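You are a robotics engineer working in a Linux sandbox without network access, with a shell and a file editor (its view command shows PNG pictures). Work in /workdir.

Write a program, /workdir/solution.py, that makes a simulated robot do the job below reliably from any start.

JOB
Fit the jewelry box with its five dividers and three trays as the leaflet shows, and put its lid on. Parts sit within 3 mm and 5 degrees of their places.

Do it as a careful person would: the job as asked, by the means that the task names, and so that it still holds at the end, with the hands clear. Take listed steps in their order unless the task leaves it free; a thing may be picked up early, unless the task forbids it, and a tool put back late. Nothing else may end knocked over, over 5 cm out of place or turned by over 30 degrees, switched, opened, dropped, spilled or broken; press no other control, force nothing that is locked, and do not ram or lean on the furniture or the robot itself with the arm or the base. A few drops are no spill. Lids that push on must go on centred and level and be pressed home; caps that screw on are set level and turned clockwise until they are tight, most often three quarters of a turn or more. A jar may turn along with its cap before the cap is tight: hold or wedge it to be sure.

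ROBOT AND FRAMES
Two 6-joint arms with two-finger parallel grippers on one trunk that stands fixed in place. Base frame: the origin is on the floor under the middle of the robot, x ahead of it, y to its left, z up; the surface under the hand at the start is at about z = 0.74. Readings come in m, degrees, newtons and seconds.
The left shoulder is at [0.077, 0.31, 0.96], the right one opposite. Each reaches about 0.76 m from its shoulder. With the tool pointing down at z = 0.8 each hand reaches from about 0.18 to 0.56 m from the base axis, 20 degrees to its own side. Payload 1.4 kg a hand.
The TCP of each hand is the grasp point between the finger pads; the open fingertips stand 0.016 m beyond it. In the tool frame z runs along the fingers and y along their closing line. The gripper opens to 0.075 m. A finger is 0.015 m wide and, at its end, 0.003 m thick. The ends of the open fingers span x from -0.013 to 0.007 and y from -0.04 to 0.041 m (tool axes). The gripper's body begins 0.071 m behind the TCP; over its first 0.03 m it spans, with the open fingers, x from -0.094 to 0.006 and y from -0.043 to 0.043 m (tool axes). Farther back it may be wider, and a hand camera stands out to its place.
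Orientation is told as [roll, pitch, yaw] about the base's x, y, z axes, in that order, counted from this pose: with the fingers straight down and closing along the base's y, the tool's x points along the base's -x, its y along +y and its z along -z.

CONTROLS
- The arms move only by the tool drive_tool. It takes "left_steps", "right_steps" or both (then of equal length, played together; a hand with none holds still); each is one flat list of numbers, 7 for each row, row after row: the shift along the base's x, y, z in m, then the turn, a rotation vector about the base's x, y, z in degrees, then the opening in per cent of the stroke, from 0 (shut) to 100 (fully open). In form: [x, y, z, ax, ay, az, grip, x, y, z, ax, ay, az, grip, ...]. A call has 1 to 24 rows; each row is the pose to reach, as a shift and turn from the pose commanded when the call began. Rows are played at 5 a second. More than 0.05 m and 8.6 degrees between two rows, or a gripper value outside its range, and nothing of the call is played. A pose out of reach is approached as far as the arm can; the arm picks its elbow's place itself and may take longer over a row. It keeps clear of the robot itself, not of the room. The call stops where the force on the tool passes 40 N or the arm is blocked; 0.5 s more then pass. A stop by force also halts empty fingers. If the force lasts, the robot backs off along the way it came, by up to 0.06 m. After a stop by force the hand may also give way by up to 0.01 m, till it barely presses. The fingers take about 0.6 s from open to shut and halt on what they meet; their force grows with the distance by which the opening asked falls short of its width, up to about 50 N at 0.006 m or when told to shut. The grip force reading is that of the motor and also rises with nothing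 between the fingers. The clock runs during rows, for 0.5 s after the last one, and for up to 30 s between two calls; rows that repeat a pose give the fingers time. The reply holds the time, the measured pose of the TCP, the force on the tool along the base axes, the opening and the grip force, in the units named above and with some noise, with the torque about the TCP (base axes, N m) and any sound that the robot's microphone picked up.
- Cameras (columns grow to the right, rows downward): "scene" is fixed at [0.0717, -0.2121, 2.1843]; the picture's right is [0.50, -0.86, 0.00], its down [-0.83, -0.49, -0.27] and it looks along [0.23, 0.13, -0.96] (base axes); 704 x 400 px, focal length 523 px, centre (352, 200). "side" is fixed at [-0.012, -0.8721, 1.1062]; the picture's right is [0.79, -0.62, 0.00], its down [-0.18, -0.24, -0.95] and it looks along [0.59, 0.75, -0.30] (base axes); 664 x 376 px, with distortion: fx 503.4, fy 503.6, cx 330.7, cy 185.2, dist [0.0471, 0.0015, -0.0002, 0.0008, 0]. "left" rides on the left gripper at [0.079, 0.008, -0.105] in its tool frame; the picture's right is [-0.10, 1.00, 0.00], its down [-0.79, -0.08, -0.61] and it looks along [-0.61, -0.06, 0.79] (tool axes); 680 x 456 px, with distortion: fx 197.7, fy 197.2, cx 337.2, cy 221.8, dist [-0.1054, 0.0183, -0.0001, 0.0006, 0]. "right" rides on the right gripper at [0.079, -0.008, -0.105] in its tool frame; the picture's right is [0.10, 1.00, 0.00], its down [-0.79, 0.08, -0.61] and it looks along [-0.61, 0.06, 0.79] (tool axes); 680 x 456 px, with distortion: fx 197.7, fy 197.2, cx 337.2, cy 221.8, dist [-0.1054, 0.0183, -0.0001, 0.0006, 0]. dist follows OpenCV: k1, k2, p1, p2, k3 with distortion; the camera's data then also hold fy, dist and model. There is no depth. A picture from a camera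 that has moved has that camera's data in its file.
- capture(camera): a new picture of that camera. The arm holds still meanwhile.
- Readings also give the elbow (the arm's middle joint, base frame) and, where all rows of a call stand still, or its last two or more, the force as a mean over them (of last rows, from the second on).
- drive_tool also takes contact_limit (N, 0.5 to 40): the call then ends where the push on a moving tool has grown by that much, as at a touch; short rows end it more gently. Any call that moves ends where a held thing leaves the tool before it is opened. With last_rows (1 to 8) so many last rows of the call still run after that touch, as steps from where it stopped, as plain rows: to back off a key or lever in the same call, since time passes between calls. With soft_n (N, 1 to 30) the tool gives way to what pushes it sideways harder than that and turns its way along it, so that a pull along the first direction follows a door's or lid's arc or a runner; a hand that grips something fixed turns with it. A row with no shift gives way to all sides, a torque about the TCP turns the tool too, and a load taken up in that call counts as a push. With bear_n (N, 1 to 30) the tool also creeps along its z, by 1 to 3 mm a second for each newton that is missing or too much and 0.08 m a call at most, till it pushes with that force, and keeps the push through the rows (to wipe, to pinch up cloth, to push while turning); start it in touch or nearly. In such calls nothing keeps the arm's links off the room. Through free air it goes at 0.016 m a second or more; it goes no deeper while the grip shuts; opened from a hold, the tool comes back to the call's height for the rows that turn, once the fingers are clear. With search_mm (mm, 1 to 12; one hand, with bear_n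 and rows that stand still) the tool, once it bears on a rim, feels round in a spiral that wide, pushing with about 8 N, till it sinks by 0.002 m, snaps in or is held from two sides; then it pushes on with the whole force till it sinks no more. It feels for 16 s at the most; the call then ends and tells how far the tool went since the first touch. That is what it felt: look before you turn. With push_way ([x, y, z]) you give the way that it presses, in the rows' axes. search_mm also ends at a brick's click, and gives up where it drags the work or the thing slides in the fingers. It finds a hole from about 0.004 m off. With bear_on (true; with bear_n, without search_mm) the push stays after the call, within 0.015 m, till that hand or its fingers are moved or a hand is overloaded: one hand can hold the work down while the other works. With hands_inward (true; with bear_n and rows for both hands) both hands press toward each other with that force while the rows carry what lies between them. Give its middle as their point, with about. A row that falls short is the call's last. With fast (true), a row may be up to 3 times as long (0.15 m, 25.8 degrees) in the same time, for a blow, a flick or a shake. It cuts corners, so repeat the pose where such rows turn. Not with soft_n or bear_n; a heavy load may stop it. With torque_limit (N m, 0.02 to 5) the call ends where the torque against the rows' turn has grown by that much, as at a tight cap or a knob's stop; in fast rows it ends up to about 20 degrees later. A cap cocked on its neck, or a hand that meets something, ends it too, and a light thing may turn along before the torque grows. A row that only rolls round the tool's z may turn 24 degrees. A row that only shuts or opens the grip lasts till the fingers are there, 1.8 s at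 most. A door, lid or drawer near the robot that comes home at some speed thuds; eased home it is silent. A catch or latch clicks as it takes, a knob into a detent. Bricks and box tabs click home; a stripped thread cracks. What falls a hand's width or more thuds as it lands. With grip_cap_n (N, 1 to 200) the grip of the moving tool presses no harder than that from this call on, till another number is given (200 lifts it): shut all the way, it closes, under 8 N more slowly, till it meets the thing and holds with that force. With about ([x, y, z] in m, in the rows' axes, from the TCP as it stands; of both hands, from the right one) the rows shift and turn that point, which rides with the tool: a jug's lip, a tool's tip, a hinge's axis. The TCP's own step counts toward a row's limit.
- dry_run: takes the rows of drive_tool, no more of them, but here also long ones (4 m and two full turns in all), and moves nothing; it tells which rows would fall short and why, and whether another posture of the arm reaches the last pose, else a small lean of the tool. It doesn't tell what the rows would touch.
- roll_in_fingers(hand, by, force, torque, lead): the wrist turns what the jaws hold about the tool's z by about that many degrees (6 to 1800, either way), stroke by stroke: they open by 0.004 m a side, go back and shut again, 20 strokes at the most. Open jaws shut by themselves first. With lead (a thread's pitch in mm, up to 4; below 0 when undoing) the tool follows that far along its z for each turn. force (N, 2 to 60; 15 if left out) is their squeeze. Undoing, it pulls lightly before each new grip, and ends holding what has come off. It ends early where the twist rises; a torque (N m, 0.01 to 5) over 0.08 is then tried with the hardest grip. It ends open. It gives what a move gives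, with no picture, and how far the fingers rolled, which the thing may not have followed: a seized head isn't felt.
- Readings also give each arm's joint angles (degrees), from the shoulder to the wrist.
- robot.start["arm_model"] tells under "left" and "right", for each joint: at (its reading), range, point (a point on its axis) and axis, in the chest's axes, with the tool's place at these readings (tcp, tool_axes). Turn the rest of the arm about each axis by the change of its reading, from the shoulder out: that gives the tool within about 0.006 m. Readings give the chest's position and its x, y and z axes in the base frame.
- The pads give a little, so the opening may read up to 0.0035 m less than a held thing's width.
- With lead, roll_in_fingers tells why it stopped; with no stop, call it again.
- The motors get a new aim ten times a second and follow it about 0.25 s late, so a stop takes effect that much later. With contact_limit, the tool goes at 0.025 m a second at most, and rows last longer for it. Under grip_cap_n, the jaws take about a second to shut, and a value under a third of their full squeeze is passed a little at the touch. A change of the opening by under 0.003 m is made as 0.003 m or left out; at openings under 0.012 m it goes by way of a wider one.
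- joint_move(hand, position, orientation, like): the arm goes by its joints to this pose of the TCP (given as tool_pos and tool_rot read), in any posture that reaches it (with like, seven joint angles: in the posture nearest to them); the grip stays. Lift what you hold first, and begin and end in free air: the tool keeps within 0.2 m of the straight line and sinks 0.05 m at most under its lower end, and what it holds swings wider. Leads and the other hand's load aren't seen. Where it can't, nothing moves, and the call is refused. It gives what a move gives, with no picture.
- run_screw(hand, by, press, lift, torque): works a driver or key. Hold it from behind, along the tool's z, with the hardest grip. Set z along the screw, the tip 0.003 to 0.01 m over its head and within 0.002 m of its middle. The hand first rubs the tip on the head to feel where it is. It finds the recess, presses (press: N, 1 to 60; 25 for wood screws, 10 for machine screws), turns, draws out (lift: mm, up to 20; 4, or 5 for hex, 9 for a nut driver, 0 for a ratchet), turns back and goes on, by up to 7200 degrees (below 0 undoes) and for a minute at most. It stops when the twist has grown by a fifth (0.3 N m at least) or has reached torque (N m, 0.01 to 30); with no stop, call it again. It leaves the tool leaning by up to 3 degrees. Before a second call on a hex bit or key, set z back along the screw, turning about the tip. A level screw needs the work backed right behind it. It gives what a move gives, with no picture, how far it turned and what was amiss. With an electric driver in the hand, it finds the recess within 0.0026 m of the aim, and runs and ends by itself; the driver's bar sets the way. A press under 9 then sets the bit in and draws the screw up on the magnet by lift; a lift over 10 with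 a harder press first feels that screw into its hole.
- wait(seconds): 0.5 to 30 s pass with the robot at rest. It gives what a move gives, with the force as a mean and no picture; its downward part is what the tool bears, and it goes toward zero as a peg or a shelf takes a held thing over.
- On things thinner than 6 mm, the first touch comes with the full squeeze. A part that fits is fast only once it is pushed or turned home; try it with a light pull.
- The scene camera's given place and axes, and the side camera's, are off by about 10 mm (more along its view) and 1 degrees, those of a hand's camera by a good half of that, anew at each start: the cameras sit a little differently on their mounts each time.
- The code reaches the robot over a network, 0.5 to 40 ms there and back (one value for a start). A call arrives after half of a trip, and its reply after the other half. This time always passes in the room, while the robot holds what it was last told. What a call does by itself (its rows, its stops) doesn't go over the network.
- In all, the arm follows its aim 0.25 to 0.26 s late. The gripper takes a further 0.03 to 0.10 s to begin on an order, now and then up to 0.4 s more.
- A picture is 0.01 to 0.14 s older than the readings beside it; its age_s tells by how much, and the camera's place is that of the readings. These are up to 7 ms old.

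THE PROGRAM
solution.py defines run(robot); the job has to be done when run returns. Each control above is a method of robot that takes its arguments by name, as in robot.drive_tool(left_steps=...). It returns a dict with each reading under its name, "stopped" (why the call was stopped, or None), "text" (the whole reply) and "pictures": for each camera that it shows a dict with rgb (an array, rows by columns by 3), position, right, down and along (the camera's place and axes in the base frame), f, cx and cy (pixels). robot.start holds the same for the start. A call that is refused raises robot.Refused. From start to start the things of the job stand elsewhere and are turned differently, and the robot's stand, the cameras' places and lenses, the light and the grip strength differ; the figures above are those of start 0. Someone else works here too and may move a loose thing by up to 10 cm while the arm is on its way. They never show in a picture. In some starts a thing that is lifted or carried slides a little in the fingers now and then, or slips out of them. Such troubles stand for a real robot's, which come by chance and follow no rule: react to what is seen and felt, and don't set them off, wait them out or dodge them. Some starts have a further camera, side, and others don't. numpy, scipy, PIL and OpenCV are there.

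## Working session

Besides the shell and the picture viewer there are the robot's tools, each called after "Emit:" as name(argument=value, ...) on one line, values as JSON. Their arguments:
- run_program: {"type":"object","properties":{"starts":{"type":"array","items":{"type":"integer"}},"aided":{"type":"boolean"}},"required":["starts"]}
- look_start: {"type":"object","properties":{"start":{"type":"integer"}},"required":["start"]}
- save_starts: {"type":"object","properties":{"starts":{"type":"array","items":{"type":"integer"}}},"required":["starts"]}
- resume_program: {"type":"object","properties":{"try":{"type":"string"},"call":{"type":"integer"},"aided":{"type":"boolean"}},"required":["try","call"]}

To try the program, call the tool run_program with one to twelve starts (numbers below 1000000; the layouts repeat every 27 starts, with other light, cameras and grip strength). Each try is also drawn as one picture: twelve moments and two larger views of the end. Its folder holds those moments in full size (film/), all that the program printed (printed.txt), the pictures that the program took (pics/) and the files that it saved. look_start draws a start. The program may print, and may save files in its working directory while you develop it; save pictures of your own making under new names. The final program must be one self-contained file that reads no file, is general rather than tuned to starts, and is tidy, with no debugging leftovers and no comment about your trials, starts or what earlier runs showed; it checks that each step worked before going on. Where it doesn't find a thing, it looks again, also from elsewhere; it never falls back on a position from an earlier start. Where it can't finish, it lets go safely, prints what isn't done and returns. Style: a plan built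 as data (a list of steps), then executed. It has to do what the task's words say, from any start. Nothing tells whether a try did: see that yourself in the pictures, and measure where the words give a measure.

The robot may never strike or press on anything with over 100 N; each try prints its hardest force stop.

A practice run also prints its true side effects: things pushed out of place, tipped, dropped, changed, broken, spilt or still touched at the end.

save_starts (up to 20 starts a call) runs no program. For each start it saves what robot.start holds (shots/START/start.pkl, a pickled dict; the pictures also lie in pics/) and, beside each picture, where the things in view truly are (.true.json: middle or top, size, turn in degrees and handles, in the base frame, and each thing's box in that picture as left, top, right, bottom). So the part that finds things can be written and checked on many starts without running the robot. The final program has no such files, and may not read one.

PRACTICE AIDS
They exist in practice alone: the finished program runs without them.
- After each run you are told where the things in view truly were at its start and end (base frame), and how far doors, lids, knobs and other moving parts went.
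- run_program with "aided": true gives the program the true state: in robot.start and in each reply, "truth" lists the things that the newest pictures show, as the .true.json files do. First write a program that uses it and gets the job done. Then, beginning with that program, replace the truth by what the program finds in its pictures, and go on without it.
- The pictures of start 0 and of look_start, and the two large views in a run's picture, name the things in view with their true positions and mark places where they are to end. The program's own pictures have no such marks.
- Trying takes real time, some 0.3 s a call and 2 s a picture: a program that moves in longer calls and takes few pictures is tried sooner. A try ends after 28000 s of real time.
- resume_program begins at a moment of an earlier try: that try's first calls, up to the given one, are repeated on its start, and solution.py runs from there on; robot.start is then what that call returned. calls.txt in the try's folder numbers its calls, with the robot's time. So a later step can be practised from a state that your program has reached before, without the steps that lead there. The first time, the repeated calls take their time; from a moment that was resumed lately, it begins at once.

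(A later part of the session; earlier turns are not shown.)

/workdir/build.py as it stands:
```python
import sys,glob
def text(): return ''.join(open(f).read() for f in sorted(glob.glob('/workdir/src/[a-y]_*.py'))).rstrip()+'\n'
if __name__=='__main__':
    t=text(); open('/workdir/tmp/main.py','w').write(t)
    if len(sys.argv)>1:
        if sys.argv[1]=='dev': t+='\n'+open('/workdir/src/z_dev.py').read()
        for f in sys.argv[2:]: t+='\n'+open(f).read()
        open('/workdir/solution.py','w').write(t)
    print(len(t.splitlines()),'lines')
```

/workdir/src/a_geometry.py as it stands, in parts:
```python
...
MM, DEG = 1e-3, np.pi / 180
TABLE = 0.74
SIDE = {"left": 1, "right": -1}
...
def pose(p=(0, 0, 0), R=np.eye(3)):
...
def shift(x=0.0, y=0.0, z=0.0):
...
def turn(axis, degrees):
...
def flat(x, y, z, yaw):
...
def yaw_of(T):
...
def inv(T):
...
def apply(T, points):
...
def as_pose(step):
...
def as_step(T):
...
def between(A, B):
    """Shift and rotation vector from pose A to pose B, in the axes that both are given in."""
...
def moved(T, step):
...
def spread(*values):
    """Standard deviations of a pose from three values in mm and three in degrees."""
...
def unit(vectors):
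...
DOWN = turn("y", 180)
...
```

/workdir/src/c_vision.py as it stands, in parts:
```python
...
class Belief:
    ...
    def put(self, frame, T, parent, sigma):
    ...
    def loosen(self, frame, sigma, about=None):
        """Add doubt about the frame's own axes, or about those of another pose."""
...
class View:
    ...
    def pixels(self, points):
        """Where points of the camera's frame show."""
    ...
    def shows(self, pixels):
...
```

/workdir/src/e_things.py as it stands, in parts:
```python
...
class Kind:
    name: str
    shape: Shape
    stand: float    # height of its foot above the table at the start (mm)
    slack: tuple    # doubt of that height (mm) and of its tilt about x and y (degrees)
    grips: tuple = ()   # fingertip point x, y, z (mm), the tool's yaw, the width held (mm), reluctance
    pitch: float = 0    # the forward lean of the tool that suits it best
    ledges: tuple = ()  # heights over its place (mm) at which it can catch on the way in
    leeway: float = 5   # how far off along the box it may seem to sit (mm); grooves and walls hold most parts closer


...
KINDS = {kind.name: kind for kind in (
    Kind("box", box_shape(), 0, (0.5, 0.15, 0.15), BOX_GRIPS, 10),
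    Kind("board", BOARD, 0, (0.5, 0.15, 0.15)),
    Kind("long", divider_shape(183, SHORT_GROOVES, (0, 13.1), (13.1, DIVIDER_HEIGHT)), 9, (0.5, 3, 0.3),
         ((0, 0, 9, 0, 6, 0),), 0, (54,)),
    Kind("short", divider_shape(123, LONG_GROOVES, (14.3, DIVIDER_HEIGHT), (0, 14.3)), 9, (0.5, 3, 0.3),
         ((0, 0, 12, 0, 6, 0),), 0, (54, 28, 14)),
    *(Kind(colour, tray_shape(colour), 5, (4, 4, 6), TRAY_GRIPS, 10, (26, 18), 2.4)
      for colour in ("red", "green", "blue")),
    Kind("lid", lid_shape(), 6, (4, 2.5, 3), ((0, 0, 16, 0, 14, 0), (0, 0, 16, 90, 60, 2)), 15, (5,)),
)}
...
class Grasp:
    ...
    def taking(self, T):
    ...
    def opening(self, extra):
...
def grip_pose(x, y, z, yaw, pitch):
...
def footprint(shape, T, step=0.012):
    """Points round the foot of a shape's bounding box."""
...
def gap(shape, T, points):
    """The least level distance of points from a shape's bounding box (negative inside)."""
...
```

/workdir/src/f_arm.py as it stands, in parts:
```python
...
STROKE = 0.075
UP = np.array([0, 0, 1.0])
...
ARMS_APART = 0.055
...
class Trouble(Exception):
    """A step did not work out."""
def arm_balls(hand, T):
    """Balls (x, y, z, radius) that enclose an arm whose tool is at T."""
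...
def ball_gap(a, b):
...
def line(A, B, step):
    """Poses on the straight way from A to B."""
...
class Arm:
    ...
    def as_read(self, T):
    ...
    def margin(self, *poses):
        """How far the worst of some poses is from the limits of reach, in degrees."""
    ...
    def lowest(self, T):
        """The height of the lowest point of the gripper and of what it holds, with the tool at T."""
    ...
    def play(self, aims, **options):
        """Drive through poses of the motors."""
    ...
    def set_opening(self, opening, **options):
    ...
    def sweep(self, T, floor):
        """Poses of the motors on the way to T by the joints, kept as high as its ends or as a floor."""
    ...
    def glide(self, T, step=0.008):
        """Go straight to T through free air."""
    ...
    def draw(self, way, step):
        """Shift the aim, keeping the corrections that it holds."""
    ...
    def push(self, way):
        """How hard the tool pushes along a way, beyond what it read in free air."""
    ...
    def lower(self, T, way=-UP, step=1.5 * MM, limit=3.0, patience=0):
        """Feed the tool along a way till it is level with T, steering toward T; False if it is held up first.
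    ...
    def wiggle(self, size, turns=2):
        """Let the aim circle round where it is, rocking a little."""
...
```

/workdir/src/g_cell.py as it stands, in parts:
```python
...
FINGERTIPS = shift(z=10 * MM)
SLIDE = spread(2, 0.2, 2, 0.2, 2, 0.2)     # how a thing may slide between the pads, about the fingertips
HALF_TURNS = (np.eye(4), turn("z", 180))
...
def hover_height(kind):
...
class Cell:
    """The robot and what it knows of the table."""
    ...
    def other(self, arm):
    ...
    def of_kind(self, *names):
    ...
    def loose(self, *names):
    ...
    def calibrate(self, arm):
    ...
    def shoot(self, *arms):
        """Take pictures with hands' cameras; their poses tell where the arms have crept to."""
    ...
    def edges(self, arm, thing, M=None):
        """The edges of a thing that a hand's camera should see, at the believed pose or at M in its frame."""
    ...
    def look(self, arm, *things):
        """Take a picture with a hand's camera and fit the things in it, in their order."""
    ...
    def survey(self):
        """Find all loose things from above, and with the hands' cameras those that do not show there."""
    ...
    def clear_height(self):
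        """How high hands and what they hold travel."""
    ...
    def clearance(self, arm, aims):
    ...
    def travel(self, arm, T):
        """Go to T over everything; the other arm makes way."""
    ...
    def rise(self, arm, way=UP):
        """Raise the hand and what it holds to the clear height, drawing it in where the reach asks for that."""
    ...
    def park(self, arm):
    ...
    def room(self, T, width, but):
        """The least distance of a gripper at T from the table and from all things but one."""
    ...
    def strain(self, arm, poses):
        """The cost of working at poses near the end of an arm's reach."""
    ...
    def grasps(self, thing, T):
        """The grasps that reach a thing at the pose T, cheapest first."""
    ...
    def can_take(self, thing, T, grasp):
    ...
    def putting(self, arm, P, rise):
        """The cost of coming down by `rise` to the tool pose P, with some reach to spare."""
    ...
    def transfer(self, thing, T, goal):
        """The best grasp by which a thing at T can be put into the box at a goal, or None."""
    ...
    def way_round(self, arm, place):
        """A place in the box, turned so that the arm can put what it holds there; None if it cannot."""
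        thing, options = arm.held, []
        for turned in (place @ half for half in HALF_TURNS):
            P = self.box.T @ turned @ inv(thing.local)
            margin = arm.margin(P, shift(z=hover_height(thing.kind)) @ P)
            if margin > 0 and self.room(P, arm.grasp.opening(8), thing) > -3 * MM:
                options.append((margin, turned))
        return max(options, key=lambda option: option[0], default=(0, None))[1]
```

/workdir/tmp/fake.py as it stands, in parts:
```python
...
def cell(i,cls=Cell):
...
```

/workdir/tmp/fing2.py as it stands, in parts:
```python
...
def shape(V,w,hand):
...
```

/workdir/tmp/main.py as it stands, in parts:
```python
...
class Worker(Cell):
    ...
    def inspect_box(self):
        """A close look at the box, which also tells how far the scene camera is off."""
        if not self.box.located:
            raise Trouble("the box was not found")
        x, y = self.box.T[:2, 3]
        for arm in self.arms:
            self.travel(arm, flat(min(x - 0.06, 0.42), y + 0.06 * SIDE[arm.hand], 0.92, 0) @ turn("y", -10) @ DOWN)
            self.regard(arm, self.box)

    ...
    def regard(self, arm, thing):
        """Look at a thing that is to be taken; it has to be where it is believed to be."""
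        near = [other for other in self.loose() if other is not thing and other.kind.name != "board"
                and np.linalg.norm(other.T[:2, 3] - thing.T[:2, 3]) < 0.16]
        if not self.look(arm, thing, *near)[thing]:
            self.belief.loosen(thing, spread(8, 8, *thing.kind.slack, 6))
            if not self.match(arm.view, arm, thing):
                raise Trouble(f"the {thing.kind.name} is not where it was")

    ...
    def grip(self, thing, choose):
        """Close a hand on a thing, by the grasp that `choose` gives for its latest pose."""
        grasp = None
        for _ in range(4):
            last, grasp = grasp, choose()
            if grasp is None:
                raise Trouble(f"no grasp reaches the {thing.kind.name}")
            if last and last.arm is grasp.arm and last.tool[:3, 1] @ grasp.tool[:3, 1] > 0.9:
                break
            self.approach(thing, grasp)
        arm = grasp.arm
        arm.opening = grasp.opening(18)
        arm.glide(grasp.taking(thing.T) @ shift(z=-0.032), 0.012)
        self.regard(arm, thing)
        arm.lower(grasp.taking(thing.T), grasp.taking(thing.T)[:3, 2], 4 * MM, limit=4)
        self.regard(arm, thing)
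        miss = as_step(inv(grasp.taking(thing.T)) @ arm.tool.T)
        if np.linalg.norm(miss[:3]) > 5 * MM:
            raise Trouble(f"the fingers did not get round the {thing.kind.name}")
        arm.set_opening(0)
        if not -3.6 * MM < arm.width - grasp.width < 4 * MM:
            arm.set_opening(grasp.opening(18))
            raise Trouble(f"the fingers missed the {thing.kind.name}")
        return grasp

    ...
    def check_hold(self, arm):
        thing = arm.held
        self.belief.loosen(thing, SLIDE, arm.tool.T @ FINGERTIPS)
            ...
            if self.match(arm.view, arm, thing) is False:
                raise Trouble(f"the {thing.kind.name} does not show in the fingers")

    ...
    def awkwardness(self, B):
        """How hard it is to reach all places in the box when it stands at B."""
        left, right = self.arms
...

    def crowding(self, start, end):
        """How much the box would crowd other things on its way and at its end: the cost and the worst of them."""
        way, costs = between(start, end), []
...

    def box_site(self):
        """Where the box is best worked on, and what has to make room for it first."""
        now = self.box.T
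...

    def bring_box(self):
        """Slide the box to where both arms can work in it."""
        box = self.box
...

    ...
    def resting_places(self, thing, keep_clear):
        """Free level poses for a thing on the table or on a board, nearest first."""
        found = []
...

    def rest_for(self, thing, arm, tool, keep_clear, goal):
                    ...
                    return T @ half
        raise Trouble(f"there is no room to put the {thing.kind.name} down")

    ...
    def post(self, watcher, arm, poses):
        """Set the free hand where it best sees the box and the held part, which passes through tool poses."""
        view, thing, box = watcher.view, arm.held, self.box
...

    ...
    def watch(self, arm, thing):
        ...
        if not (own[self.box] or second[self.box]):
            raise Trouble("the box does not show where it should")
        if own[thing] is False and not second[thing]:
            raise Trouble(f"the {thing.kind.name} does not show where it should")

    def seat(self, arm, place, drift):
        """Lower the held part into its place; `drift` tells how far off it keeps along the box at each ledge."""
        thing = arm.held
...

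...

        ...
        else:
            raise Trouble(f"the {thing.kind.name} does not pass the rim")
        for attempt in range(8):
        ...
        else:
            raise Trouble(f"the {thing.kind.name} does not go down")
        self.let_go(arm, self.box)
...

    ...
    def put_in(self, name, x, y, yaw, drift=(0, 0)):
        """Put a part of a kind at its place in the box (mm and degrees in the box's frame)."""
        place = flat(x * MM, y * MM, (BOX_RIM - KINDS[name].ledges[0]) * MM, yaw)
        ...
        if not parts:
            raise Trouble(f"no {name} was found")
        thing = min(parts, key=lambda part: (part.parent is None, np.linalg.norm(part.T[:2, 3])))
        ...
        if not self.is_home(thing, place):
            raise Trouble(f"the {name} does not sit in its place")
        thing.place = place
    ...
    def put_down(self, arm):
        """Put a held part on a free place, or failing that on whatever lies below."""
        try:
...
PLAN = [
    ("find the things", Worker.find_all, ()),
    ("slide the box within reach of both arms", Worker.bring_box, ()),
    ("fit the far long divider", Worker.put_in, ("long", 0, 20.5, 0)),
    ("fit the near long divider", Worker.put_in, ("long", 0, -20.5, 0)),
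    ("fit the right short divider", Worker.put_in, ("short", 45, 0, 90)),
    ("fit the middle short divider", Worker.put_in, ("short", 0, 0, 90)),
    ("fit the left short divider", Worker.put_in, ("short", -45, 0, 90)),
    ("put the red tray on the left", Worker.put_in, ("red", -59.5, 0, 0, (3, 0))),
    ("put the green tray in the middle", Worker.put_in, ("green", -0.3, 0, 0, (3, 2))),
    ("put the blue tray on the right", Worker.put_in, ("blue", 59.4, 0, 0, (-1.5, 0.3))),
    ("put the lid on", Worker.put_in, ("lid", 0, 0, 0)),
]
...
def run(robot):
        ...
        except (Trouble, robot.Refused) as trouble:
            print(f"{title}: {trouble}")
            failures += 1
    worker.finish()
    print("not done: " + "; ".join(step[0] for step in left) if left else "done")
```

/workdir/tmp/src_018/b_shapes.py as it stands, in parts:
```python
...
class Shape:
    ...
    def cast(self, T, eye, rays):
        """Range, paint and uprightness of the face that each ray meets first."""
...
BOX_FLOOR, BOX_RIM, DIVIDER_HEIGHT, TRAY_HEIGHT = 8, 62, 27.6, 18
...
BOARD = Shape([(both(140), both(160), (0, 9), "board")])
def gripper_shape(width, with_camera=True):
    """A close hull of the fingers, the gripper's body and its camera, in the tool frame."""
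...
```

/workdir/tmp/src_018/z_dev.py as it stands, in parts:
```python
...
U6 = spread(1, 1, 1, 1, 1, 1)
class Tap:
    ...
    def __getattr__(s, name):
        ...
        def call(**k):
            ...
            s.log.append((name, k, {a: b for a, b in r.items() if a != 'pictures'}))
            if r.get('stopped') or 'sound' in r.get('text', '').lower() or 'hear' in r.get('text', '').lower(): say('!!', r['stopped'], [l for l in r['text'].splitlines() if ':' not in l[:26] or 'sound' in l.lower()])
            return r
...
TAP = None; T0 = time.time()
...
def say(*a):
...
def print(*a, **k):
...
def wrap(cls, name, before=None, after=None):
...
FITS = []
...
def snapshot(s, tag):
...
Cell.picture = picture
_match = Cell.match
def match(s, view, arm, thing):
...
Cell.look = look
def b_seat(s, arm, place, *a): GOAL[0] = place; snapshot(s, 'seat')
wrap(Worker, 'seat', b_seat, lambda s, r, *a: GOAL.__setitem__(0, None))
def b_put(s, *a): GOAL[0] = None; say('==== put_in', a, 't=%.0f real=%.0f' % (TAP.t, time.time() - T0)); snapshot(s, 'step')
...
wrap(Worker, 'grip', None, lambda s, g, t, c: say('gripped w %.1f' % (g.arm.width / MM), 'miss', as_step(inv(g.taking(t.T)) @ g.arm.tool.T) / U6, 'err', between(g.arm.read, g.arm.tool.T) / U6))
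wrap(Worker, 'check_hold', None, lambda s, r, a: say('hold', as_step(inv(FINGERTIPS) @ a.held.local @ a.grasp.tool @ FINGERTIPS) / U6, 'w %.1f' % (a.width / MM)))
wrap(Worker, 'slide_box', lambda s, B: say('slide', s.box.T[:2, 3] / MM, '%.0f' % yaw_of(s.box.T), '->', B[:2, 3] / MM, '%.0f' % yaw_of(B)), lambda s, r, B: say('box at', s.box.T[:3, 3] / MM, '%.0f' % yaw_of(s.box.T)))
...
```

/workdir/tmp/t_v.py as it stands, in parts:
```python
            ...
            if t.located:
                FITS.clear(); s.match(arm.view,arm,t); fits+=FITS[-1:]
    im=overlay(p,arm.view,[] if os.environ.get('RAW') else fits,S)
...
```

```bash
cd /workdir; sed -i 's/if margin > 0 and self.room/if margin > 1.5 and self.room/' src/g_cell.py; cat > src/h_work.py <<'E'
# ---------------------------------------------------------------- the work

NUDGES = ((0, 0), (0, 0), (0, 0), (0, 0.8), (0, -0.8), (1, 0), (-1, 0), (0, 0))     # where to try at the rim (mm)


def height_over(thing, place):
    """How high the highest corner of a thing's foot is above a place (mm)."""
    return apply(inv(place) @ thing.T, thing.shape.corners[::2])[:, 2].max() / MM


class Worker(Cell):

    def find_all(self):
        for arm in self.arms:
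            self.calibrate(arm)
        self.survey()
        self.inspect_box()

    def inspect_box(self):
        """A close look at the box, which also tells how far the scene camera is off."""
        if not self.box.located:
            raise Trouble("the box was not found")
        x, y = self.box.T[:2, 3]
        for arm in self.arms:
            self.travel(arm, flat(min(x - 0.06, 0.42), y + 0.06 * SIDE[arm.hand], 0.92, 0) @ turn("y", -10) @ DOWN)
            self.regard(arm, self.box)

    # -- taking and letting go

    def regard(self, arm, thing):
        """Look at a thing till it keeps still; it has to be near where it is believed to be."""
        near = [other for other in self.loose() if other is not thing and other.kind.name != "board"
                and np.linalg.norm(other.T[:2, 3] - thing.T[:2, 3]) < 0.16]
        for _ in range(4):
            before = (inv(arm.camera.T) @ thing.T)[:3, 3]
            if not self.look(arm, thing, *near)[thing]:
                break
            if np.linalg.norm((inv(arm.camera.T) @ thing.T)[:3, 3] - before) < 15 * MM:
                return
        raise Trouble(f"the {thing.kind.name} is not where it was")

    def approach(self, thing, grasp):
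        arm, T = grasp.arm, grasp.taking(thing.T)
        arm.opening = grasp.opening(30)
        self.travel(arm, T @ shift(z=(self.clear_height() - arm.lowest(T)) / T[2, 2]))
        self.regard(arm, thing)

    def grip(self, thing, choose):
        """Close a hand on a thing, by the grasp that `choose` gives for its latest pose."""
        grasp = None
        for _ in range(4):
            last, grasp = grasp, choose()
            if grasp is None:
                raise Trouble(f"no grasp reaches the {thing.kind.name}")
            if last and last.arm is grasp.arm and last.tool[:3, 1] @ grasp.tool[:3, 1] > 0.9:
                break
            self.approach(thing, grasp)
        arm = grasp.arm
        arm.opening = grasp.opening(18)
        arm.glide(grasp.taking(thing.T) @ shift(z=-0.032), 0.012)
        self.regard(arm, thing)
        arm.lower(grasp.taking(thing.T), grasp.taking(thing.T)[:3, 2], 4 * MM, limit=4)
        self.regard(arm, thing)
        miss = as_step(inv(grasp.taking(thing.T)) @ arm.tool.T)
        if np.linalg.norm(miss[:3]) > 5 * MM:
            raise Trouble(f"the fingers did not get round the {thing.kind.name}")
        arm.set_opening(0)
        if not -3.6 * MM < arm.width - grasp.width < 4 * MM:
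            arm.set_opening(grasp.opening(18))
            raise Trouble(f"the fingers missed the {thing.kind.name}")
        return grasp

    def pick(self, thing, choose):
        grasp = self.grip(thing, choose)
        arm, boxed = grasp.arm, gap(self.box.shape, self.box.T, footprint(thing.shape, thing.T)) < 0
        tips, wanted = arm.tool.T @ FINGERTIPS, grasp.tool @ FINGERTIPS
        off = as_step(inv(tips) @ thing.T @ wanted) * [1, 0, 1, 0, 1, 0]    # the pads set the rest straight
        self.belief.put(thing, tips @ as_pose(off) @ inv(wanted), arm.tool, np.zeros(6))
        self.belief.loosen(thing, spread(1, 1, 1, 1.5, 1, 1.5), tips)
        arm.held, arm.grasp, thing.place = thing, grasp, None
        way = UP if boxed else UP - tips[:3, 2]
        arm.draw(0.018 * way / way[2], 0.005)
        self.rise(arm, UP if boxed else -tips[:3, 2])
        self.check_hold(arm)

    def check_hold(self, arm):
        thing = arm.held
        self.belief.loosen(thing, SLIDE, arm.tool.T @ FINGERTIPS)
        if self.look(arm, thing)[thing] is False:
            raise Trouble(f"the {thing.kind.name} does not show in the fingers")

    def let_go(self, arm, parent):
        thing = arm.held
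        self.belief.put(thing, thing.T, parent, spread(0.8, 0.8, 1.2, 1.5, 0.8, 0.7))
        arm.held, arm.opening = None, arm.grasp.opening(9)
        arm.play([shift(z=np.clip(arm.push(-UP) - 1.5, 0, 6) * 0.6 * MM) @ arm.aim] * 3)
        arm.draw(0.025 * UP, 0.007)
        self.rise(arm)

    # -- the box

    def awkwardness(self, B):
        """How hard it is to reach all places in the box when it stands at B."""
        left, right = self.arms
        total = 0
        for arm, name, x, y in ((left, "long", 0, 20.5), (left, "short", 45, 0), (right, "red", -60, 0), (right, "lid", 0, 0)):
            kind = KINDS[name]
            goal = B @ flat(x * MM, y * MM, (BOX_RIM - kind.ledges[0]) * MM, 90 * (name == "short"))
            total += min(((pitch - kind.pitch) / 15) ** 2
                         + self.putting(arm, goal @ half @ grip_pose(*kind.grips[0][:4], pitch), hover_height(kind))
                         for pitch in (5, 15, 25, 35) for half in HALF_TURNS)
        return min(total, 1000)

    def crowding(self, start, end):
        """How much the box would crowd other things on its way and at its end: the cost and the worst of them."""
        way, costs = between(start, end), []
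        for thing in self.loose():
            if thing is not self.box and np.linalg.norm(thing.T[:2, 3] - end[:2, 3]) < 0.42:
                points = footprint(thing.shape, thing.T)
                gaps = [gap(self.box.shape, moved(start, way * t), points) for t in np.linspace(0, 1, 6)]
                wanted = 8 * MM if thing.kind.name == "board" else 20 * MM
                short = max(0, min(gaps[0], 8 * MM) - min(gaps)) + max(0, wanted - gaps[-1]) / 2
                costs.append(((short / (5 * MM)) ** 2, thing))
        return sum(cost for cost, _ in costs), max(costs, key=lambda pair: pair[0], default=(0, None))[1]

    def best_site(self):
        """Where the box is best worked on, and what has to make room for it first."""
        now = self.box.T
        sites = [now] + [flat(x, y, now[2, 3], yaw) for x in np.arange(0.32, 0.47, 0.02)
                         for y in np.arange(-0.03, 0.13, 0.025) for yaw in (-102, -90, -78)]
        options = []
        for B in sites:
            cost = self.awkwardness(B) + (B is not now) * (1 + 8 * np.linalg.norm(B[:2, 3] - now[:2, 3]))
            if cost < min((option[0] for option in options), default=np.inf):
                crowding, worst = self.crowding(now, B)
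                options.append((cost + crowding, B, None))
                if worst and worst.kind.name in ("red", "green", "blue", "lid"):
                    worst.located = False
                    options.append((cost + 6 + self.crowding(now, B)[0], B, worst))
                    worst.located = True
        return min(options, key=lambda option: option[0])[1:]

    def bring_box(self):
        """Slide the box to where both arms can work in it."""
        box = self.box
        for _ in range(4):
            site, obstacle = self.best_site()
            if obstacle:
                self.set_aside(obstacle, keep_clear=[moved(box.T, between(box.T, site) * t) for t in (0.5, 1)])
            elif np.allclose(site, box.T):
                break
            else:
                self.slide_box(site)
        self.box_site = box.T

    def slide_box(self, site):
        box = self.box

        def choose():
            found = [(grasp.cost + self.strain(grasp.arm, [grasp.taking(site), shift(z=0.04) @ grasp.taking(site)]), grasp)
                     for grasp in self.grasps(box, box.T) if abs(grasp.roll) < 5]
            found = sorted((pair for pair in found if pair[0] < np.inf), key=lambda pair: pair[0])
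            return next((grasp for _, grasp in found if self.can_take(box, box.T, grasp)), None)
        grasp = self.grip(box, choose)
        arm, start, hold = grasp.arm, box.T, inv(box.T) @ grasp.arm.tool.T
        aims = [arm.as_read(B @ hold) for B in line(start, site, 0.008)]
        if self.clearance(arm, aims) < ARMS_APART:
            self.park(self.other(arm))
        try:
            arm.play(aims)
        finally:
            box.local = moved(start, between(start, arm.tool.T @ inv(hold)) * [1, 1, 0, 0, 0, 1])
            self.belief.loosen(box, spread(6, 6, 0.3, 0.1, 0.1, 5))
            arm.glide(arm.tool.T)
            arm.set_opening(grasp.opening(20))
        self.rise(arm)
        self.regard(arm, box)

    # -- moving a thing out of the way or into reach

    def resting_places(self, thing, keep_clear):
        """Free level poses for a thing on the table or on a board, nearest first."""
        found = []
        obstacles = [(other.shape, other.T) for other in self.loose() if other is not thing and other.kind.name != "board"]
        obstacles += [(self.box.shape, B) for B in keep_clear]
        for x, y, yaw in itertools.product(np.arange(0.26, 0.56, 0.04), np.arange(-0.48, 0.49, 0.04), range(0, 180, 45)):
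            T = flat(x, y, TABLE, yaw)
            points = footprint(thing.shape, T, 0.025)
            if points[:, 0].min() < 0.2 or abs(points[:, 1]).max() > 0.54:
                continue
            if any(gap(shape, S, points) < 0.035 for shape, S in obstacles):
                continue
            for board in self.loose("board"):
                if gap(BOARD, board.T, points) < 0.012:
                    racked = board.T[1, 3] > self.box.T[1, 3]
                    within = (abs(apply(inv(board.T), points)[:, :2]) < BOARD.bounds[1, :2] - 0.01).all()
                    T = shift(z=BOARD.bounds[1, 2]) @ T if within and not racked else None
                    break
            if T is not None:
                found.append(T)
        return sorted(found, key=lambda T: np.linalg.norm(T[:2, 3] - thing.T[:2, 3]))

    def rest_for(self, arm, keep_clear, goal):
        """Where an arm can put down what it holds so that it can be taken well afterwards."""
        thing = arm.held
        for T, half in itertools.product(self.resting_places(thing, keep_clear), HALF_TURNS):
            P = T @ half @ inv(thing.local)
            if self.putting(arm, P, 0.08) < 1 and self.room(P, arm.grasp.opening(30), thing) > 0:
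                arm.held = None
                after = next(iter(self.grasps(thing, T)), None) if goal is None else self.transfer(thing, T, goal)
                arm.held = thing
                if after and after.cost < 4:
                    return T @ half
        raise Trouble(f"there is no room to put the {thing.kind.name} down")

    def set_aside(self, thing, keep_clear=(), goal=None):
        if not self.holder(thing):
            self.pick(thing, lambda: next((grasp for grasp in self.grasps(thing, thing.T)
                                           if self.can_take(thing, thing.T, grasp)), None))
        arm = self.holder(thing)
        T = self.rest_for(arm, keep_clear, goal)
        self.travel(arm, shift(z=self.clear_height() - T[2, 3]) @ T @ inv(thing.local))
        self.check_hold(arm)
        arm.glide(shift(z=0.02) @ T @ inv(thing.local))
        arm.lower(shift(z=-0.012) @ T @ inv(thing.local), step=2 * MM)
        self.let_go(arm, None)
        self.belief.put(thing, flat(*thing.T[:2, 3], T[2, 3], yaw_of(thing.T)), None, spread(5, 5, 2, 2, 2, 4))
        self.regard(arm, thing)

    # -- putting a part into the box

    def post(self, watcher, arm, poses):
        """Set the free hand where it best sees the box and the held part, which passes through tool poses."""
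        view, thing, box = watcher.view, arm.held, self.box
        T = poses[1] @ thing.local
        outline = apply(box.T, np.r_[box.shape.corners, footprint(box.shape, shift(z=BOX_RIM * MM), 0.07)[:-1]])
        points = np.r_[outline, apply(T, thing.shape.points[::len(thing.shape.points) // 20])]
        busy = np.concatenate([arm.balls(P) for P in poses]
                              + [arm_balls(arm.hand, P) for P in arm.sweep(poses[0], self.clear_height())[::2]])
        holder = gripper_shape(arm.width)

        def worth(P):
            C = P @ watcher.camera.local
            rays, local = points - C[:3, 3], apply(inv(C), points)
            shown = view.shows(view.pixels(local)) & (unit(local)[:, 2] > 0.5)
            clear = shown & (holder.cast(poses[1], C[:3, 3], rays)[0] > 1)
            broadside = np.linalg.norm(np.cross(unit(rays), T[:3, 0]), axis=1)
            return shown[:len(outline)].mean() ** 2 * (clear * broadside / np.linalg.norm(rays, axis=1)).sum()

        def is_safe(P):
            balls = watcher.balls(P)
            return (watcher.margin(P) > 4 and balls[:, 0].max() < 0.58 and ball_gap(balls, busy) > ARMS_APART + 0.008
                    and self.clearance(watcher, watcher.sweep(P, self.clear_height())) > ARMS_APART)

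        options, floor = [(1.25 * worth(watcher.tool.T), watcher.tool.T)], self.clear_height()
        for bearing, distance, skew, pitch in itertools.product(
                range(60, 161, 20), np.arange(0.18, 0.4, 0.04), range(-50, 51, 25), (0, 25)):
            eye = flat(*box.T[:2, 3], TABLE + 0.2, SIDE[watcher.hand] * bearing) @ shift(x=distance)
            P = eye @ turn("z", 180 + skew) @ turn("y", -pitch) @ DOWN @ pose(-watcher.camera.local[:3, 3])
            P = shift(z=max(0, floor - watcher.lowest(P))) @ P
            options.append((worth(P), P))
        best = next((P for _, P in sorted(options, key=lambda option: -option[0]) if is_safe(P)), None)
        if best is not None and best is not options[0][1]:
            watcher.opening = 0.012
            self.travel(watcher, best)

    def watch(self, thing):
        """Look at the box and at a part on its way into it with both hands; the plainest sights count first."""
        self.shoot(*self.arms)
        seen = {self.box: [], thing: []}
        for arm, sight in sorted(itertools.product(self.arms, seen), key=lambda pair: (
                pair[0].held is not pair[1], -self.edges(*pair).plainness.sum())):
            seen[sight].append(self.match(arm, sight))
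        if not any(seen[self.box]):
            raise Trouble("the box does not show where it should")
        if False in seen[thing] and not any(seen[thing]):
            raise Trouble(f"the {thing.kind.name} does not show where it should")

    def seat(self, arm, place, drift):
        """Lower the held part into its place; `drift` tells how far off it keeps along the box at each ledge."""
        thing, watcher = arm.held, self.other(arm)
        rim, hover = thing.kind.ledges[0], hover_height(thing.kind) / MM

        def tool(height, aside=0, nudge=(0, 0)):
            return self.box.T @ shift(aside * MM, 0, height * MM) @ place @ shift(*np.multiply(nudge, MM)) @ inv(thing.local)

        def is_below(height):
            self.belief.loosen(thing, SLIDE / 3, arm.tool.T @ FINGERTIPS)
            self.belief.loosen(self.box, spread(0.7, 0.7, 0, 0, 0, 0.3))
            self.watch(thing)
            return height_over(thing, self.box.T @ place) < height

        self.post(watcher, arm, [tool(hover), tool(rim), tool(0)])
        self.look(watcher, self.box)
        self.travel(arm, tool(hover))
        self.belief.loosen(thing, SLIDE, arm.tool.T @ FINGERTIPS)
        self.watch(thing)
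        for nudge in NUDGES:
            arm.glide(tool(rim + 17, drift[0], nudge), 0.003)
            for height in (9, 4):
                arm.lower(tool(rim + height, drift[0], nudge))
                self.watch(thing)
            arm.lower(tool(rim - 5.5, drift[0], nudge), limit=2.5, patience=4)
            if is_below(rim - 2.5):
                break
            arm.draw(25 * MM * UP, 0.008)
        else:
            raise Trouble(f"the {thing.kind.name} does not pass the rim")
        for attempt in range(8):
            for ledge in thing.kind.ledges[1:]:
                arm.lower(tool(ledge + 6, drift[1]), step=4 * MM, limit=5)
                arm.lower(tool(ledge - 3, drift[1]), limit=3.5, patience=3)
            arm.lower(tool(8), step=4 * MM, limit=5)
            arm.lower(tool(-4), limit=4)
            if is_below(2.2):
                break
            if attempt % 2:
                arm.draw(8 * MM * UP, 0.004)
            arm.wiggle(2 * MM)
        else:
            raise Trouble(f"the {thing.kind.name} does not go down")
        self.let_go(arm, self.box)
        self.watch(thing)

    def is_home(self, thing, place):
        miss = as_step(inv(place) @ thing.local)
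        return (height_over(thing, self.box.T @ place) < 3 and abs(miss[5]) < 4.5 * DEG
                and (abs(miss[:2]) < np.multiply(thing.kind.leeway, MM)).all())

    def put_in(self, name, x, y, yaw, drift=(0, 0)):
        """Put a part of a kind at its place in the box (mm and degrees in the box's frame)."""
        place = flat(x * MM, y * MM, (BOX_RIM - KINDS[name].ledges[0]) * MM, yaw)
        parts = [thing for thing in self.of_kind(name) if thing.located and thing.place is None]
        if not parts:
            raise Trouble(f"no {name} was found")
        thing = min(parts, key=lambda part: (part.parent is None, np.linalg.norm(part.T[:2, 3])))
        for _ in range(3):
            arm = self.holder(thing)
            if arm and self.way_round(arm, place) is not None:
                break
            if arm or self.transfer(thing, thing.T, self.box.T @ place) is None:
                self.set_aside(thing, goal=self.box.T @ place)
            self.pick(thing, lambda: self.transfer(thing, thing.T, self.box.T @ place))
        else:
            raise Trouble(f"no hold brings the {name} to its place")
        place = self.way_round(arm, place)
        self.seat(arm, place, drift)
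        if not self.is_home(thing, place):
            raise Trouble(f"the {name} does not sit in its place")
        thing.place = place

    # -- after trouble

    def recover(self):
        """Get the hands clear, find everything anew and bring the box back if it has been moved."""
        for arm in self.arms:
            if arm.held and arm.width < max(arm.grasp.width - 3.6 * MM, 0.6 * MM):
                self.belief.put(arm.held, arm.held.T, None, spread(50, 50, 50, 30, 30, 30))
                arm.held.located, arm.held.fallen, arm.held = False, True, None
            if arm.held is None and arm.opening == 0:
                arm.set_opening(min(arm.width + 0.012, STROKE))
            self.rise(arm)
        self.survey()
        if self.box_site is not None and self.awkwardness(self.box.T) > self.awkwardness(self.box_site) + 4:
            self.bring_box()

    def put_down(self, arm):
        """Put a held part on a free place, or failing that on whatever lies below."""
        try:
            self.set_aside(arm.held)
        except Trouble:
            if arm.held:
                arm.lower(shift(z=TABLE - 0.01 - arm.lowest(arm.tool.T)) @ arm.tool.T, step=4 * MM)
                self.let_go(arm, None)

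    def finish(self):
        for arm in self.arms:
            if arm.held:
                self.put_down(arm)
            self.park(arm)


# ---------------------------------------------------------------- the plan

PLAN = [
    ("find the things", Worker.find_all, ()),
    ("slide the box within reach of both arms", Worker.bring_box, ()),
    ("fit the far long divider", Worker.put_in, ("long", 0, 20.5, 0)),
    ("fit the near long divider", Worker.put_in, ("long", 0, -20.5, 0)),
    ("fit the right short divider", Worker.put_in, ("short", 45, 0, 90)),
    ("fit the middle short divider", Worker.put_in, ("short", 0, 0, 90)),
    ("fit the left short divider", Worker.put_in, ("short", -45, 0, 90)),
    ("put the red tray on the left", Worker.put_in, ("red", -59.5, 0, 0, (3, 0))),
    ("put the green tray in the middle", Worker.put_in, ("green", -0.3, 0, 0, (3, 2))),
    ("put the blue tray on the right", Worker.put_in, ("blue", 59.4, 0, 0, (-1.5, 0.3))),
    ("put the lid on", Worker.put_in, ("lid", 0, 0, 0)),
]
ATTEMPTS = 6


def attempt(worker, title, action, arguments):
    """Try a step till it works; after each failure the robot takes stock first."""
    for failures in range(ATTEMPTS):
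        try:
            if failures:
                worker.recover()
            action(worker, *arguments)
            return True
        except (Trouble, worker.robot.Refused) as trouble:
            print(f"{title}: {trouble}")
    return False


def run(robot):
    worker, left = Worker(robot), list(PLAN)
    while left and attempt(worker, *left[0]):
        left.pop(0)
    attempt(worker, "clear the hands", Worker.finish, ())
    print("not done: " + "; ".join(step[0] for step in left) if left else "done")
E
python - <<'E'
def sub(p,a,b,n=1):
    s=open(p).read(); assert s.count(a)>=1,(p,a); open(p,'w').write(s.replace(a,b) if n==0 else s.replace(a,b,n))
p='/workdir/src/e_things.py'
sub(p,'''    leeway: float = 5   # how far off along the box it may seem to sit (mm); grooves and walls hold most parts closer
''','''    leeway: tuple = (5, 5)  # how far off it may seem to sit along its x and y (mm); grooves and walls hold it closer
''')
sub(p,'(26, 18), 2.4)','(26, 18), (2.4, 5))')
sub(p,'15, (5,)),','15, (5,), (2.8, 2.8)),')
p='/workdir/src/z_dev.py'
s=open(p).read()
a=s.index('_match = Cell.match'); b=s.index('def b_seat')
s=s[:a]+'''_search = Cell.search
def search(s, arm, thing):
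    k = len(FITS); f = _search(s, arm, thing)
    SEARCH.append('-' if f is None else '%.2f/%d/s%.0f' % (f.agreement, len([e for e, g, _ in FITS if g is f][0].points), f.surprise)); return f
Cell.search = search
_match = Cell.match
def match(s, arm, thing):
    SEARCH.clear(); r = _match(s, arm, thing)
    NOTE.append(arm.hand[0].upper() + ':' + thing.kind.name + ('X' if r is False else ' ') + '>'.join(SEARCH))
    return r
Cell.match = match
NOTE = []; SEARCH = []; GOAL = [None]
def rel(s, thing):
    return between(GOAL[0], inv(s.box.T) @ thing.T) / U6
TRUE = {'long': 'long', 'short': 'short', 'red': 'red', 'green': 'green', 'blue': 'blue', 'lid': 'jewelry box lid'}
def err(s, thing):
    b = [x for x in TAP.truth if x['name'] == 'jewelry box']; c = [x for x in TAP.truth if x['name'].startswith(TRUE[thing.kind.name])]
    if not b or not c: return ''
    mid = apply(thing.T, thing.shape.bounds.mean(0)) - apply(s.box.T, s.box.shape.bounds.mean(0))
    d = min((np.subtract(x['centre'], b[0]['centre']) for x in c), key=lambda d: np.linalg.norm(d - mid))
    y = b[0]['yaw'] + 180 * round((yaw_of(s.box.T) - b[0]['yaw']) / 180)
    return 'ERR %s' % ((mid @ s.box.T[:3, :3] - d @ turn('z', y)[:3, :3]) / MM)
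def noted(name):
    f = getattr(Worker, name)
    def g(s, *a):
        NOTE.clear(); FITS.clear()
        try: return f(s, *a)
        finally: say(name, ' '.join(NOTE), *(['rel', rel(s, a[0]), err(s, a[0])] if name == 'watch' else []))
    setattr(Worker, name, g)
noted('look'); noted('watch')
def a_exam(s, r, t): say('examined', t.kind.name, t.located, t.T[:3, 3] / MM, 'tilt %.0f' % (np.arccos(min(1, t.T[2, 2])) / DEG), NOTE[-1:], err(s, t), [(x['centre'], x['tilt']) for x in TAP.truth if x['name'].startswith(TRUE[t.kind.name])])
wrap(Cell, 'examine', lambda s, t: snapshot(s, 'exam'), a_exam)
'''+s[b:]
s=s.replace("wrap(Worker, 'check_hold'","wrap(Worker, 'set_aside', lambda s, t, *a, **k: say('set_aside', t.kind.name))\nwrap(Worker, 'check_hold'")
s=s.replace("def b_seat(s, arm, place, *a): GOAL[0] = place; snapshot(s, 'seat')","def b_seat(s, arm, place, *a): GOAL[0] = place; snapshot(s, 'seat')\nwrap(Worker, 'recover', lambda s: GOAL.__setitem__(0, None))")
s=s.replace("if r.get('stopped') or 'sound' in r.get('text', '').lower() or 'hear' in r.get('text', '').lower(): say('!!', r['stopped'], [l for l in r['text'].splitlines() if ':' not in l[:26] or 'sound' in l.lower()])","if r.get('stopped') or 'sound' in r.get('text', '').lower() or 'hear' in r.get('text', '').lower(): say('!!', r['stopped'], [l for l in r['text'].splitlines() if 'sound' in l.lower() or 'hear' in l.lower()])")
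open(p,'w').write(s)
E
sed -i 's/s.match(arm.view,arm,t)/s.match(arm,t)/' tmp/t_v.py; python build.py dev; cat tmp/fake.py | head -60
```

```text
1761 lines
import sys,pickle,time; sys.path.insert(0,'tmp')
from main import *
from reach import things
np.set_printoptions(precision=3,suppress=True,linewidth=170)
NAMES={'box':'jewelry box','lid':'jewelry box lid','red':'red-lined tray','green':'green-lined tray','blue':'blue-lined tray','long':'long divider','short':'short divider','board':'board'}
class R: pass
def cell(i,cls=Cell):
    r=R(); r.start=pickle.load(open(f'shots/{i}/start.pkl','rb')); c=cls(r); T=things(i)
    for k in COUNTS:
        for t,x in zip(c.of_kind(k),sorted([x for x in T if x['name'].endswith(NAMES[k])],key=lambda x:x['centre'][0])):
            yaw=x.get('yaw',0)
            if k=='board' and x['size'][0]>x['size'][1]: yaw+=90
            t.local=flat(*x['centre'][:2],TABLE+t.kind.stand*MM+(0.004 if k in('red','green','blue','lid') else 0),yaw); t.located=True
    return c
```

```bash
cd /workdir; cat > tmp/t_plan.py <<'E'
exec(open('tmp/fake.py').read())
for i in map(int,sys.argv[1:]):
    c=cell(i,Worker); t0=time.time()
    if abs(yaw_of(c.box.T)+90)>90: c.box.local=c.box.local@turn('z',180)
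    for k in range(3):
        B,obs=c.best_site()
        if obs: obs.located=False; print('   aside',obs.kind.name)
        else: break
    c.box.local=B; out=[]
    used=[]
    for title,f,a in PLAN[2:]:
        name,x,y,yaw=a[:4]; place=flat(x*MM,y*MM,(BOX_RIM-KINDS[name].ledges[0])*MM,yaw)
        t=min((t for t in c.of_kind(name) if t.place is None),key=lambda t:np.linalg.norm(t.T[:2,3]))
        g=c.transfer(t,t.T,B@place) if t.located else 0
        out.append(name[0]+('=aside' if g==0 else '=RELAY' if g is None else ':%s%.0f/%d/w%d/%.1f'%(g.arm.hand[0].upper(),np.arccos(-g.tool[2,2])/DEG,g.roll,g.width/MM,g.cost)))
        t.local,t.parent,t.place,t.located=place,c.box,place,True
    print(i,np.round(B[:2,3]*1000),round(yaw_of(B)),'awk %.1f'%c.awkwardness(B),' '.join(out),'%.0fs'%(time.time()-t0),flush=True)
E
(python tmp/t_plan.py $(seq 0 13) > tmp/o1.txt 2>&1 & python tmp/t_plan.py $(seq 14 26) > tmp/o2.txt 2>&1; wait); cat tmp/o1.txt tmp/o2.txt
```

```text
0 [400.  20.] -90 awk 0.3 l:L0/0/w6/0.0 l:L0/-6/w6/1.0 s:L5/0/w6/0.1 s:L0/0/w6/0.0 s:L0/0/w6/0.0 r:R15/0/w6/0.1 g:R10/0/w6/0.0 b:R10/0/w6/0.0 l:R25/4/w14/0.9 3s
1 [380.  45.] -78 awk 0.3 l:L0/-6/w6/1.0 l:L0/-15/w6/6.2 s:L0/0/w6/0.0 s:L0/0/w6/0.0 s:L0/0/w6/0.0 r:R15/0/w6/0.1 g:L40/0/w4/7.2 b:R10/0/w6/0.0 l:R40/0/w60/4.8 3s
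   aside red
2 [320.  95.] -78 awk 0.8 l:L5/0/w6/0.1 l:L15/3/w6/1.2 s:L0/0/w6/0.0 s:L0/0/w6/0.0 s:L0/0/w6/0.0 r=aside g:L10/0/w6/0.0 b:R15/0/w6/0.1 l:R15/0/w14/0.0 4s
3 [400.  20.] -90 awk 0.3 l:L0/0/w6/0.0 l:L0/-3/w6/0.2 s:L5/0/w6/0.1 s:L0/0/w6/0.0 s:L0/0/w6/0.0 r:R15/0/w6/0.1 g:R10/0/w6/0.0 b:R10/0/w6/0.0 l:R15/0/w14/0.0 2s
4 [360.  45.] -102 awk 0.3 l:L0/0/w6/0.0 l:L0/-6/w6/1.0 s:L0/0/w6/0.0 s:L0/0/w6/0.0 s:L0/0/w6/0.0 r:R15/0/w6/0.1 g:L10/0/w6/0.0 b:R10/0/w6/0.0 l:R20/4/w14/0.7 3s
5 [400.  20.] -78 awk 0.3 l:L0/0/w6/0.0 l:L0/-6/w6/1.0 s:L5/0/w6/0.1 s:L0/0/w6/0.0 s:L0/0/w6/0.0 r:R15/0/w6/0.1 g:R10/0/w6/0.0 b:R10/0/w6/0.0 l:R25/0/w14/0.6 3s
6 [400.  20.] -90 awk 0.3 l:L0/0/w6/0.0 l:L0/-6/w6/1.0 s:L5/0/w6/0.1 s:L0/0/w6/0.0 s:L0/0/w6/0.0 r:R15/0/w6/0.1 g:R10/0/w6/0.0 b:R10/0/w6/0.0 l:R35/4/w14/2.3 3s
7 [340.  70.] -90 awk 0.3 l:L0/-6/w6/1.0 l:L0/-15/w6/7.5 s:L0/0/w6/0.0 s:L0/0/w6/0.0 s:L0/0/w6/0.0 r:R15/0/w6/0.1 g:L10/0/w6/0.0 b:R10/0/w6/0.0 l:R45/8/w60/8.0 3s
8 [380.  45.] -78 awk 0.3 l:L0/-9/w6/2.2 l:L0/-18/w6/9.0 s:L0/0/w6/0.0 s:L0/0/w6/0.0 s:L0/0/w6/0.0 r:R15/0/w6/0.1 g:R20/0/w4/3.4 b:R10/0/w6/0.0 l:R20/8/w14/1.9 3s
9 [400.  20.] -102 awk 0.3 l:L0/0/w6/0.0 l:L5/6/w6/2.0 s:L5/0/w6/0.1 s:L0/0/w6/0.0 s:L0/0/w6/0.0 r:R15/0/w6/0.1 g:R10/0/w6/0.0 b:L10/0/w6/0.0 l:R25/0/w14/0.6 3s
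10 [400. 120.] -90 awk 3.4 l:L0/0/w6/0.0 l:L0/-6/w6/1.0 s:L0/0/w6/0.0 s:L0/0/w6/0.0 s:L0/0/w6/0.0 r:R35/0/w6/2.8 g:L10/0/w6/0.0 b:R10/0/w6/0.0 l:R30/0/w60/3.0 3s
11 [420.  45.] -78 awk 1.2 l:L0/0/w6/0.0 l:L0/-9/w6/2.2 s:L5/0/w6/0.1 s:L0/0/w6/0.0 s:L0/0/w6/0.0 r:R25/0/w6/1.0 g:L10/0/w6/0.0 b:R10/0/w6/0.0 l:R20/0/w60/2.1 3s
12 [420.  45.] -90 awk 1.2 l:L0/0/w6/0.0 l:L0/-9/w6/2.2 s:L5/0/w6/0.1 s:L0/0/w6/0.0 s:L0/0/w6/0.0 r:R25/0/w6/1.0 g:L5/0/w6/0.1 b:R10/0/w6/0.0 l:R15/0/w14/0.0 3s
13 [400.  20.] -90 awk 0.3 l:L0/0/w6/0.0 l:L0/-6/w6/1.0 s:L5/0/w6/0.1 s:L0/0/w6/0.0 s:L0/0/w6/0.0 r:R15/0/w6/0.1 g:R20/0/w6/0.8 b:R10/0/w6/0.0 l:R30/4/w14/1.8 3s
14 [340.  70.] -90 awk 0.3 l:L0/0/w6/0.0 l:L0/-6/w6/1.0 s:L0/0/w6/0.0 s:L0/0/w6/0.0 s:L0/0/w6/0.0 r:R15/0/w6/0.1 g:R10/0/w6/0.0 b:R10/0/w6/0.0 l:R25/0/w14/0.4 3s
15 [340.  70.] -90 awk 0.3 l:L0/-6/w6/1.0 l:L0/-15/w6/7.8 s:L0/0/w6/0.0 s:L0/0/w6/0.0 s:L0/0/w6/0.0 r:R15/0/w6/0.1 g:R10/0/w6/0.0 b:R10/0/w6/0.0 l:R35/0/w14/1.8 3s
16 [400.  20.] -78 awk 0.3 l:L0/0/w6/0.0 l:L0/3/w6/0.2 s:L5/0/w6/0.1 s:L0/0/w6/0.0 s:L0/0/w6/0.0 r:R15/0/w6/0.1 g:L5/0/w6/0.1 b:R10/0/w6/0.0 l:R35/0/w14/1.8 3s
   aside green
17 [400.  20.] -90 awk 0.3 l:L0/0/w6/0.0 l:L0/-6/w6/1.0 s:L5/0/w6/0.1 s:L0/0/w6/0.0 s:L0/0/w6/0.0 r:R15/0/w6/0.1 g=aside b:R20/0/w6/0.4 l:R35/0/w60/3.8 5s
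18 [380.  45.] -78 awk 0.3 l:L0/0/w6/0.0 l:L0/-9/w6/2.2 s:L0/0/w6/0.0 s:L0/0/w6/0.0 s:L0/0/w6/0.0 r:R15/0/w6/0.1 g:R10/0/w6/0.0 b:R10/0/w6/0.0 l:R30/0/w60/3.0 3s
19 [400.  20.] -90 awk 0.3 l:L0/0/w6/0.0 l:L0/3/w6/0.3 s:L5/0/w6/0.1 s:L0/0/w6/0.0 s:L0/0/w6/0.0 r:R15/0/w6/0.1 g:R10/0/w6/0.0 b:R10/0/w6/0.0 l:R15/-4/w14/0.4 3s
20 [380.  45.] -78 awk 0.3 l:L0/0/w6/0.0 l:L0/-6/w6/1.0 s:L0/0/w6/0.0 s:L0/0/w6/0.0 s:L0/0/w6/0.0 r:R15/0/w6/0.1 g:L40/0/w6/4.0 b:R10/0/w6/0.0 l:R30/0/w60/3.0 3s
21 [360.  45.] -102 awk 0.3 l:L0/0/w6/0.0 l:L0/-3/w6/0.3 s:L0/0/w6/0.0 s:L0/0/w6/0.0 s:L0/0/w6/0.0 r:R15/0/w6/0.1 g:L10/0/w6/0.0 b:R10/0/w6/0.0 l:R15/-8/w14/1.8 2s
22 [340. 120.] -78 awk 1.2 l:L0/0/w6/0.0 l:L0/-9/w6/2.2 s:L0/0/w6/0.0 s:L0/0/w6/0.0 s:L0/0/w6/0.0 r:R25/0/w6/1.0 g:L10/0/w6/0.0 b:R10/0/w6/0.0 l:R40/-4/w14/3.2 2s
23 [380.  -5.] -90 awk 0.3 l:L0/0/w6/0.0 l:L0/6/w6/1.0 s:L5/0/w6/0.1 s:L0/0/w6/0.0 s:L0/0/w6/0.0 r:R25/8/w6/2.8 g:R10/0/w6/0.0 b:R10/0/w6/0.0 l:R25/0/w60/2.4 2s
24 [380.  45.] -78 awk 0.3 l:L0/0/w6/0.0 l:L0/-3/w6/0.2 s:L0/0/w6/0.0 s:L0/0/w6/0.0 s:L0/0/w6/0.0 r:R15/0/w6/0.1 g:R10/0/w6/0.0 b:R10/0/w6/0.0 l:R15/0/w14/0.0 2s
25 [340. 120.] -90 awk 1.2 l:L0/-9/w6/2.2 l:L0/-18/w6/12.1 s:L0/0/w6/0.0 s:L0/0/w6/0.0 s:L0/0/w6/0.1 r:R25/0/w6/1.0 g:L10/0/w6/0.0 b:R10/0/w6/0.0 l:R40/0/w14/2.8 2s
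26 [340. 120.] -102 awk 1.2 l:L0/-3/w6/0.2 l:L0/-12/w6/4.0 s:L0/0/w6/0.0 s:L0/0/w6/0.0 s:L0/0/w6/0.0 r:R25/0/w6/1.0 g:L10/0/w6/0.0 b:L35/0/w6/2.8 l:R30/0/w14/1.0 3s
```

```bash
cd /workdir; cat > tmp/x_drop.py <<'E'
DROP = os.environ.get('DROP', 'lid').split(',')
_seat = Worker.seat; DROPPED = set(); RNG = np.random.default_rng()
def seat(s, arm, place, drift):
    t = arm.held
    if t.kind.name in DROP and t.kind.name not in DROPPED:
        DROPPED.add(t.kind.name)
        goal = s.box.T @ shift(z=hover_height(t.kind)) @ place @ inv(t.local)
        back = RNG.uniform(0, 0.17 if t.kind.name == 'lid' else 0.09)
        s.travel(arm, pose(back * unit((arm.tool.T - goal)[:3, 3] * [1, 1, 0])) @ goal @ turn('z', RNG.uniform(-100, 100) * back))
        say('DROP', t.kind.name, 'back %.0f' % (back / MM))
        arm.set_opening(min(arm.width + 0.012, STROKE)); arm.draw(0.05 * UP, 0.02); arm.set_opening(0)
        raise Trouble('dropped on purpose')
    return _seat(s, arm, place, drift)
Worker.seat = seat
E
python build.py dev tmp/x_drop.py
```

```text
1776 lines
```

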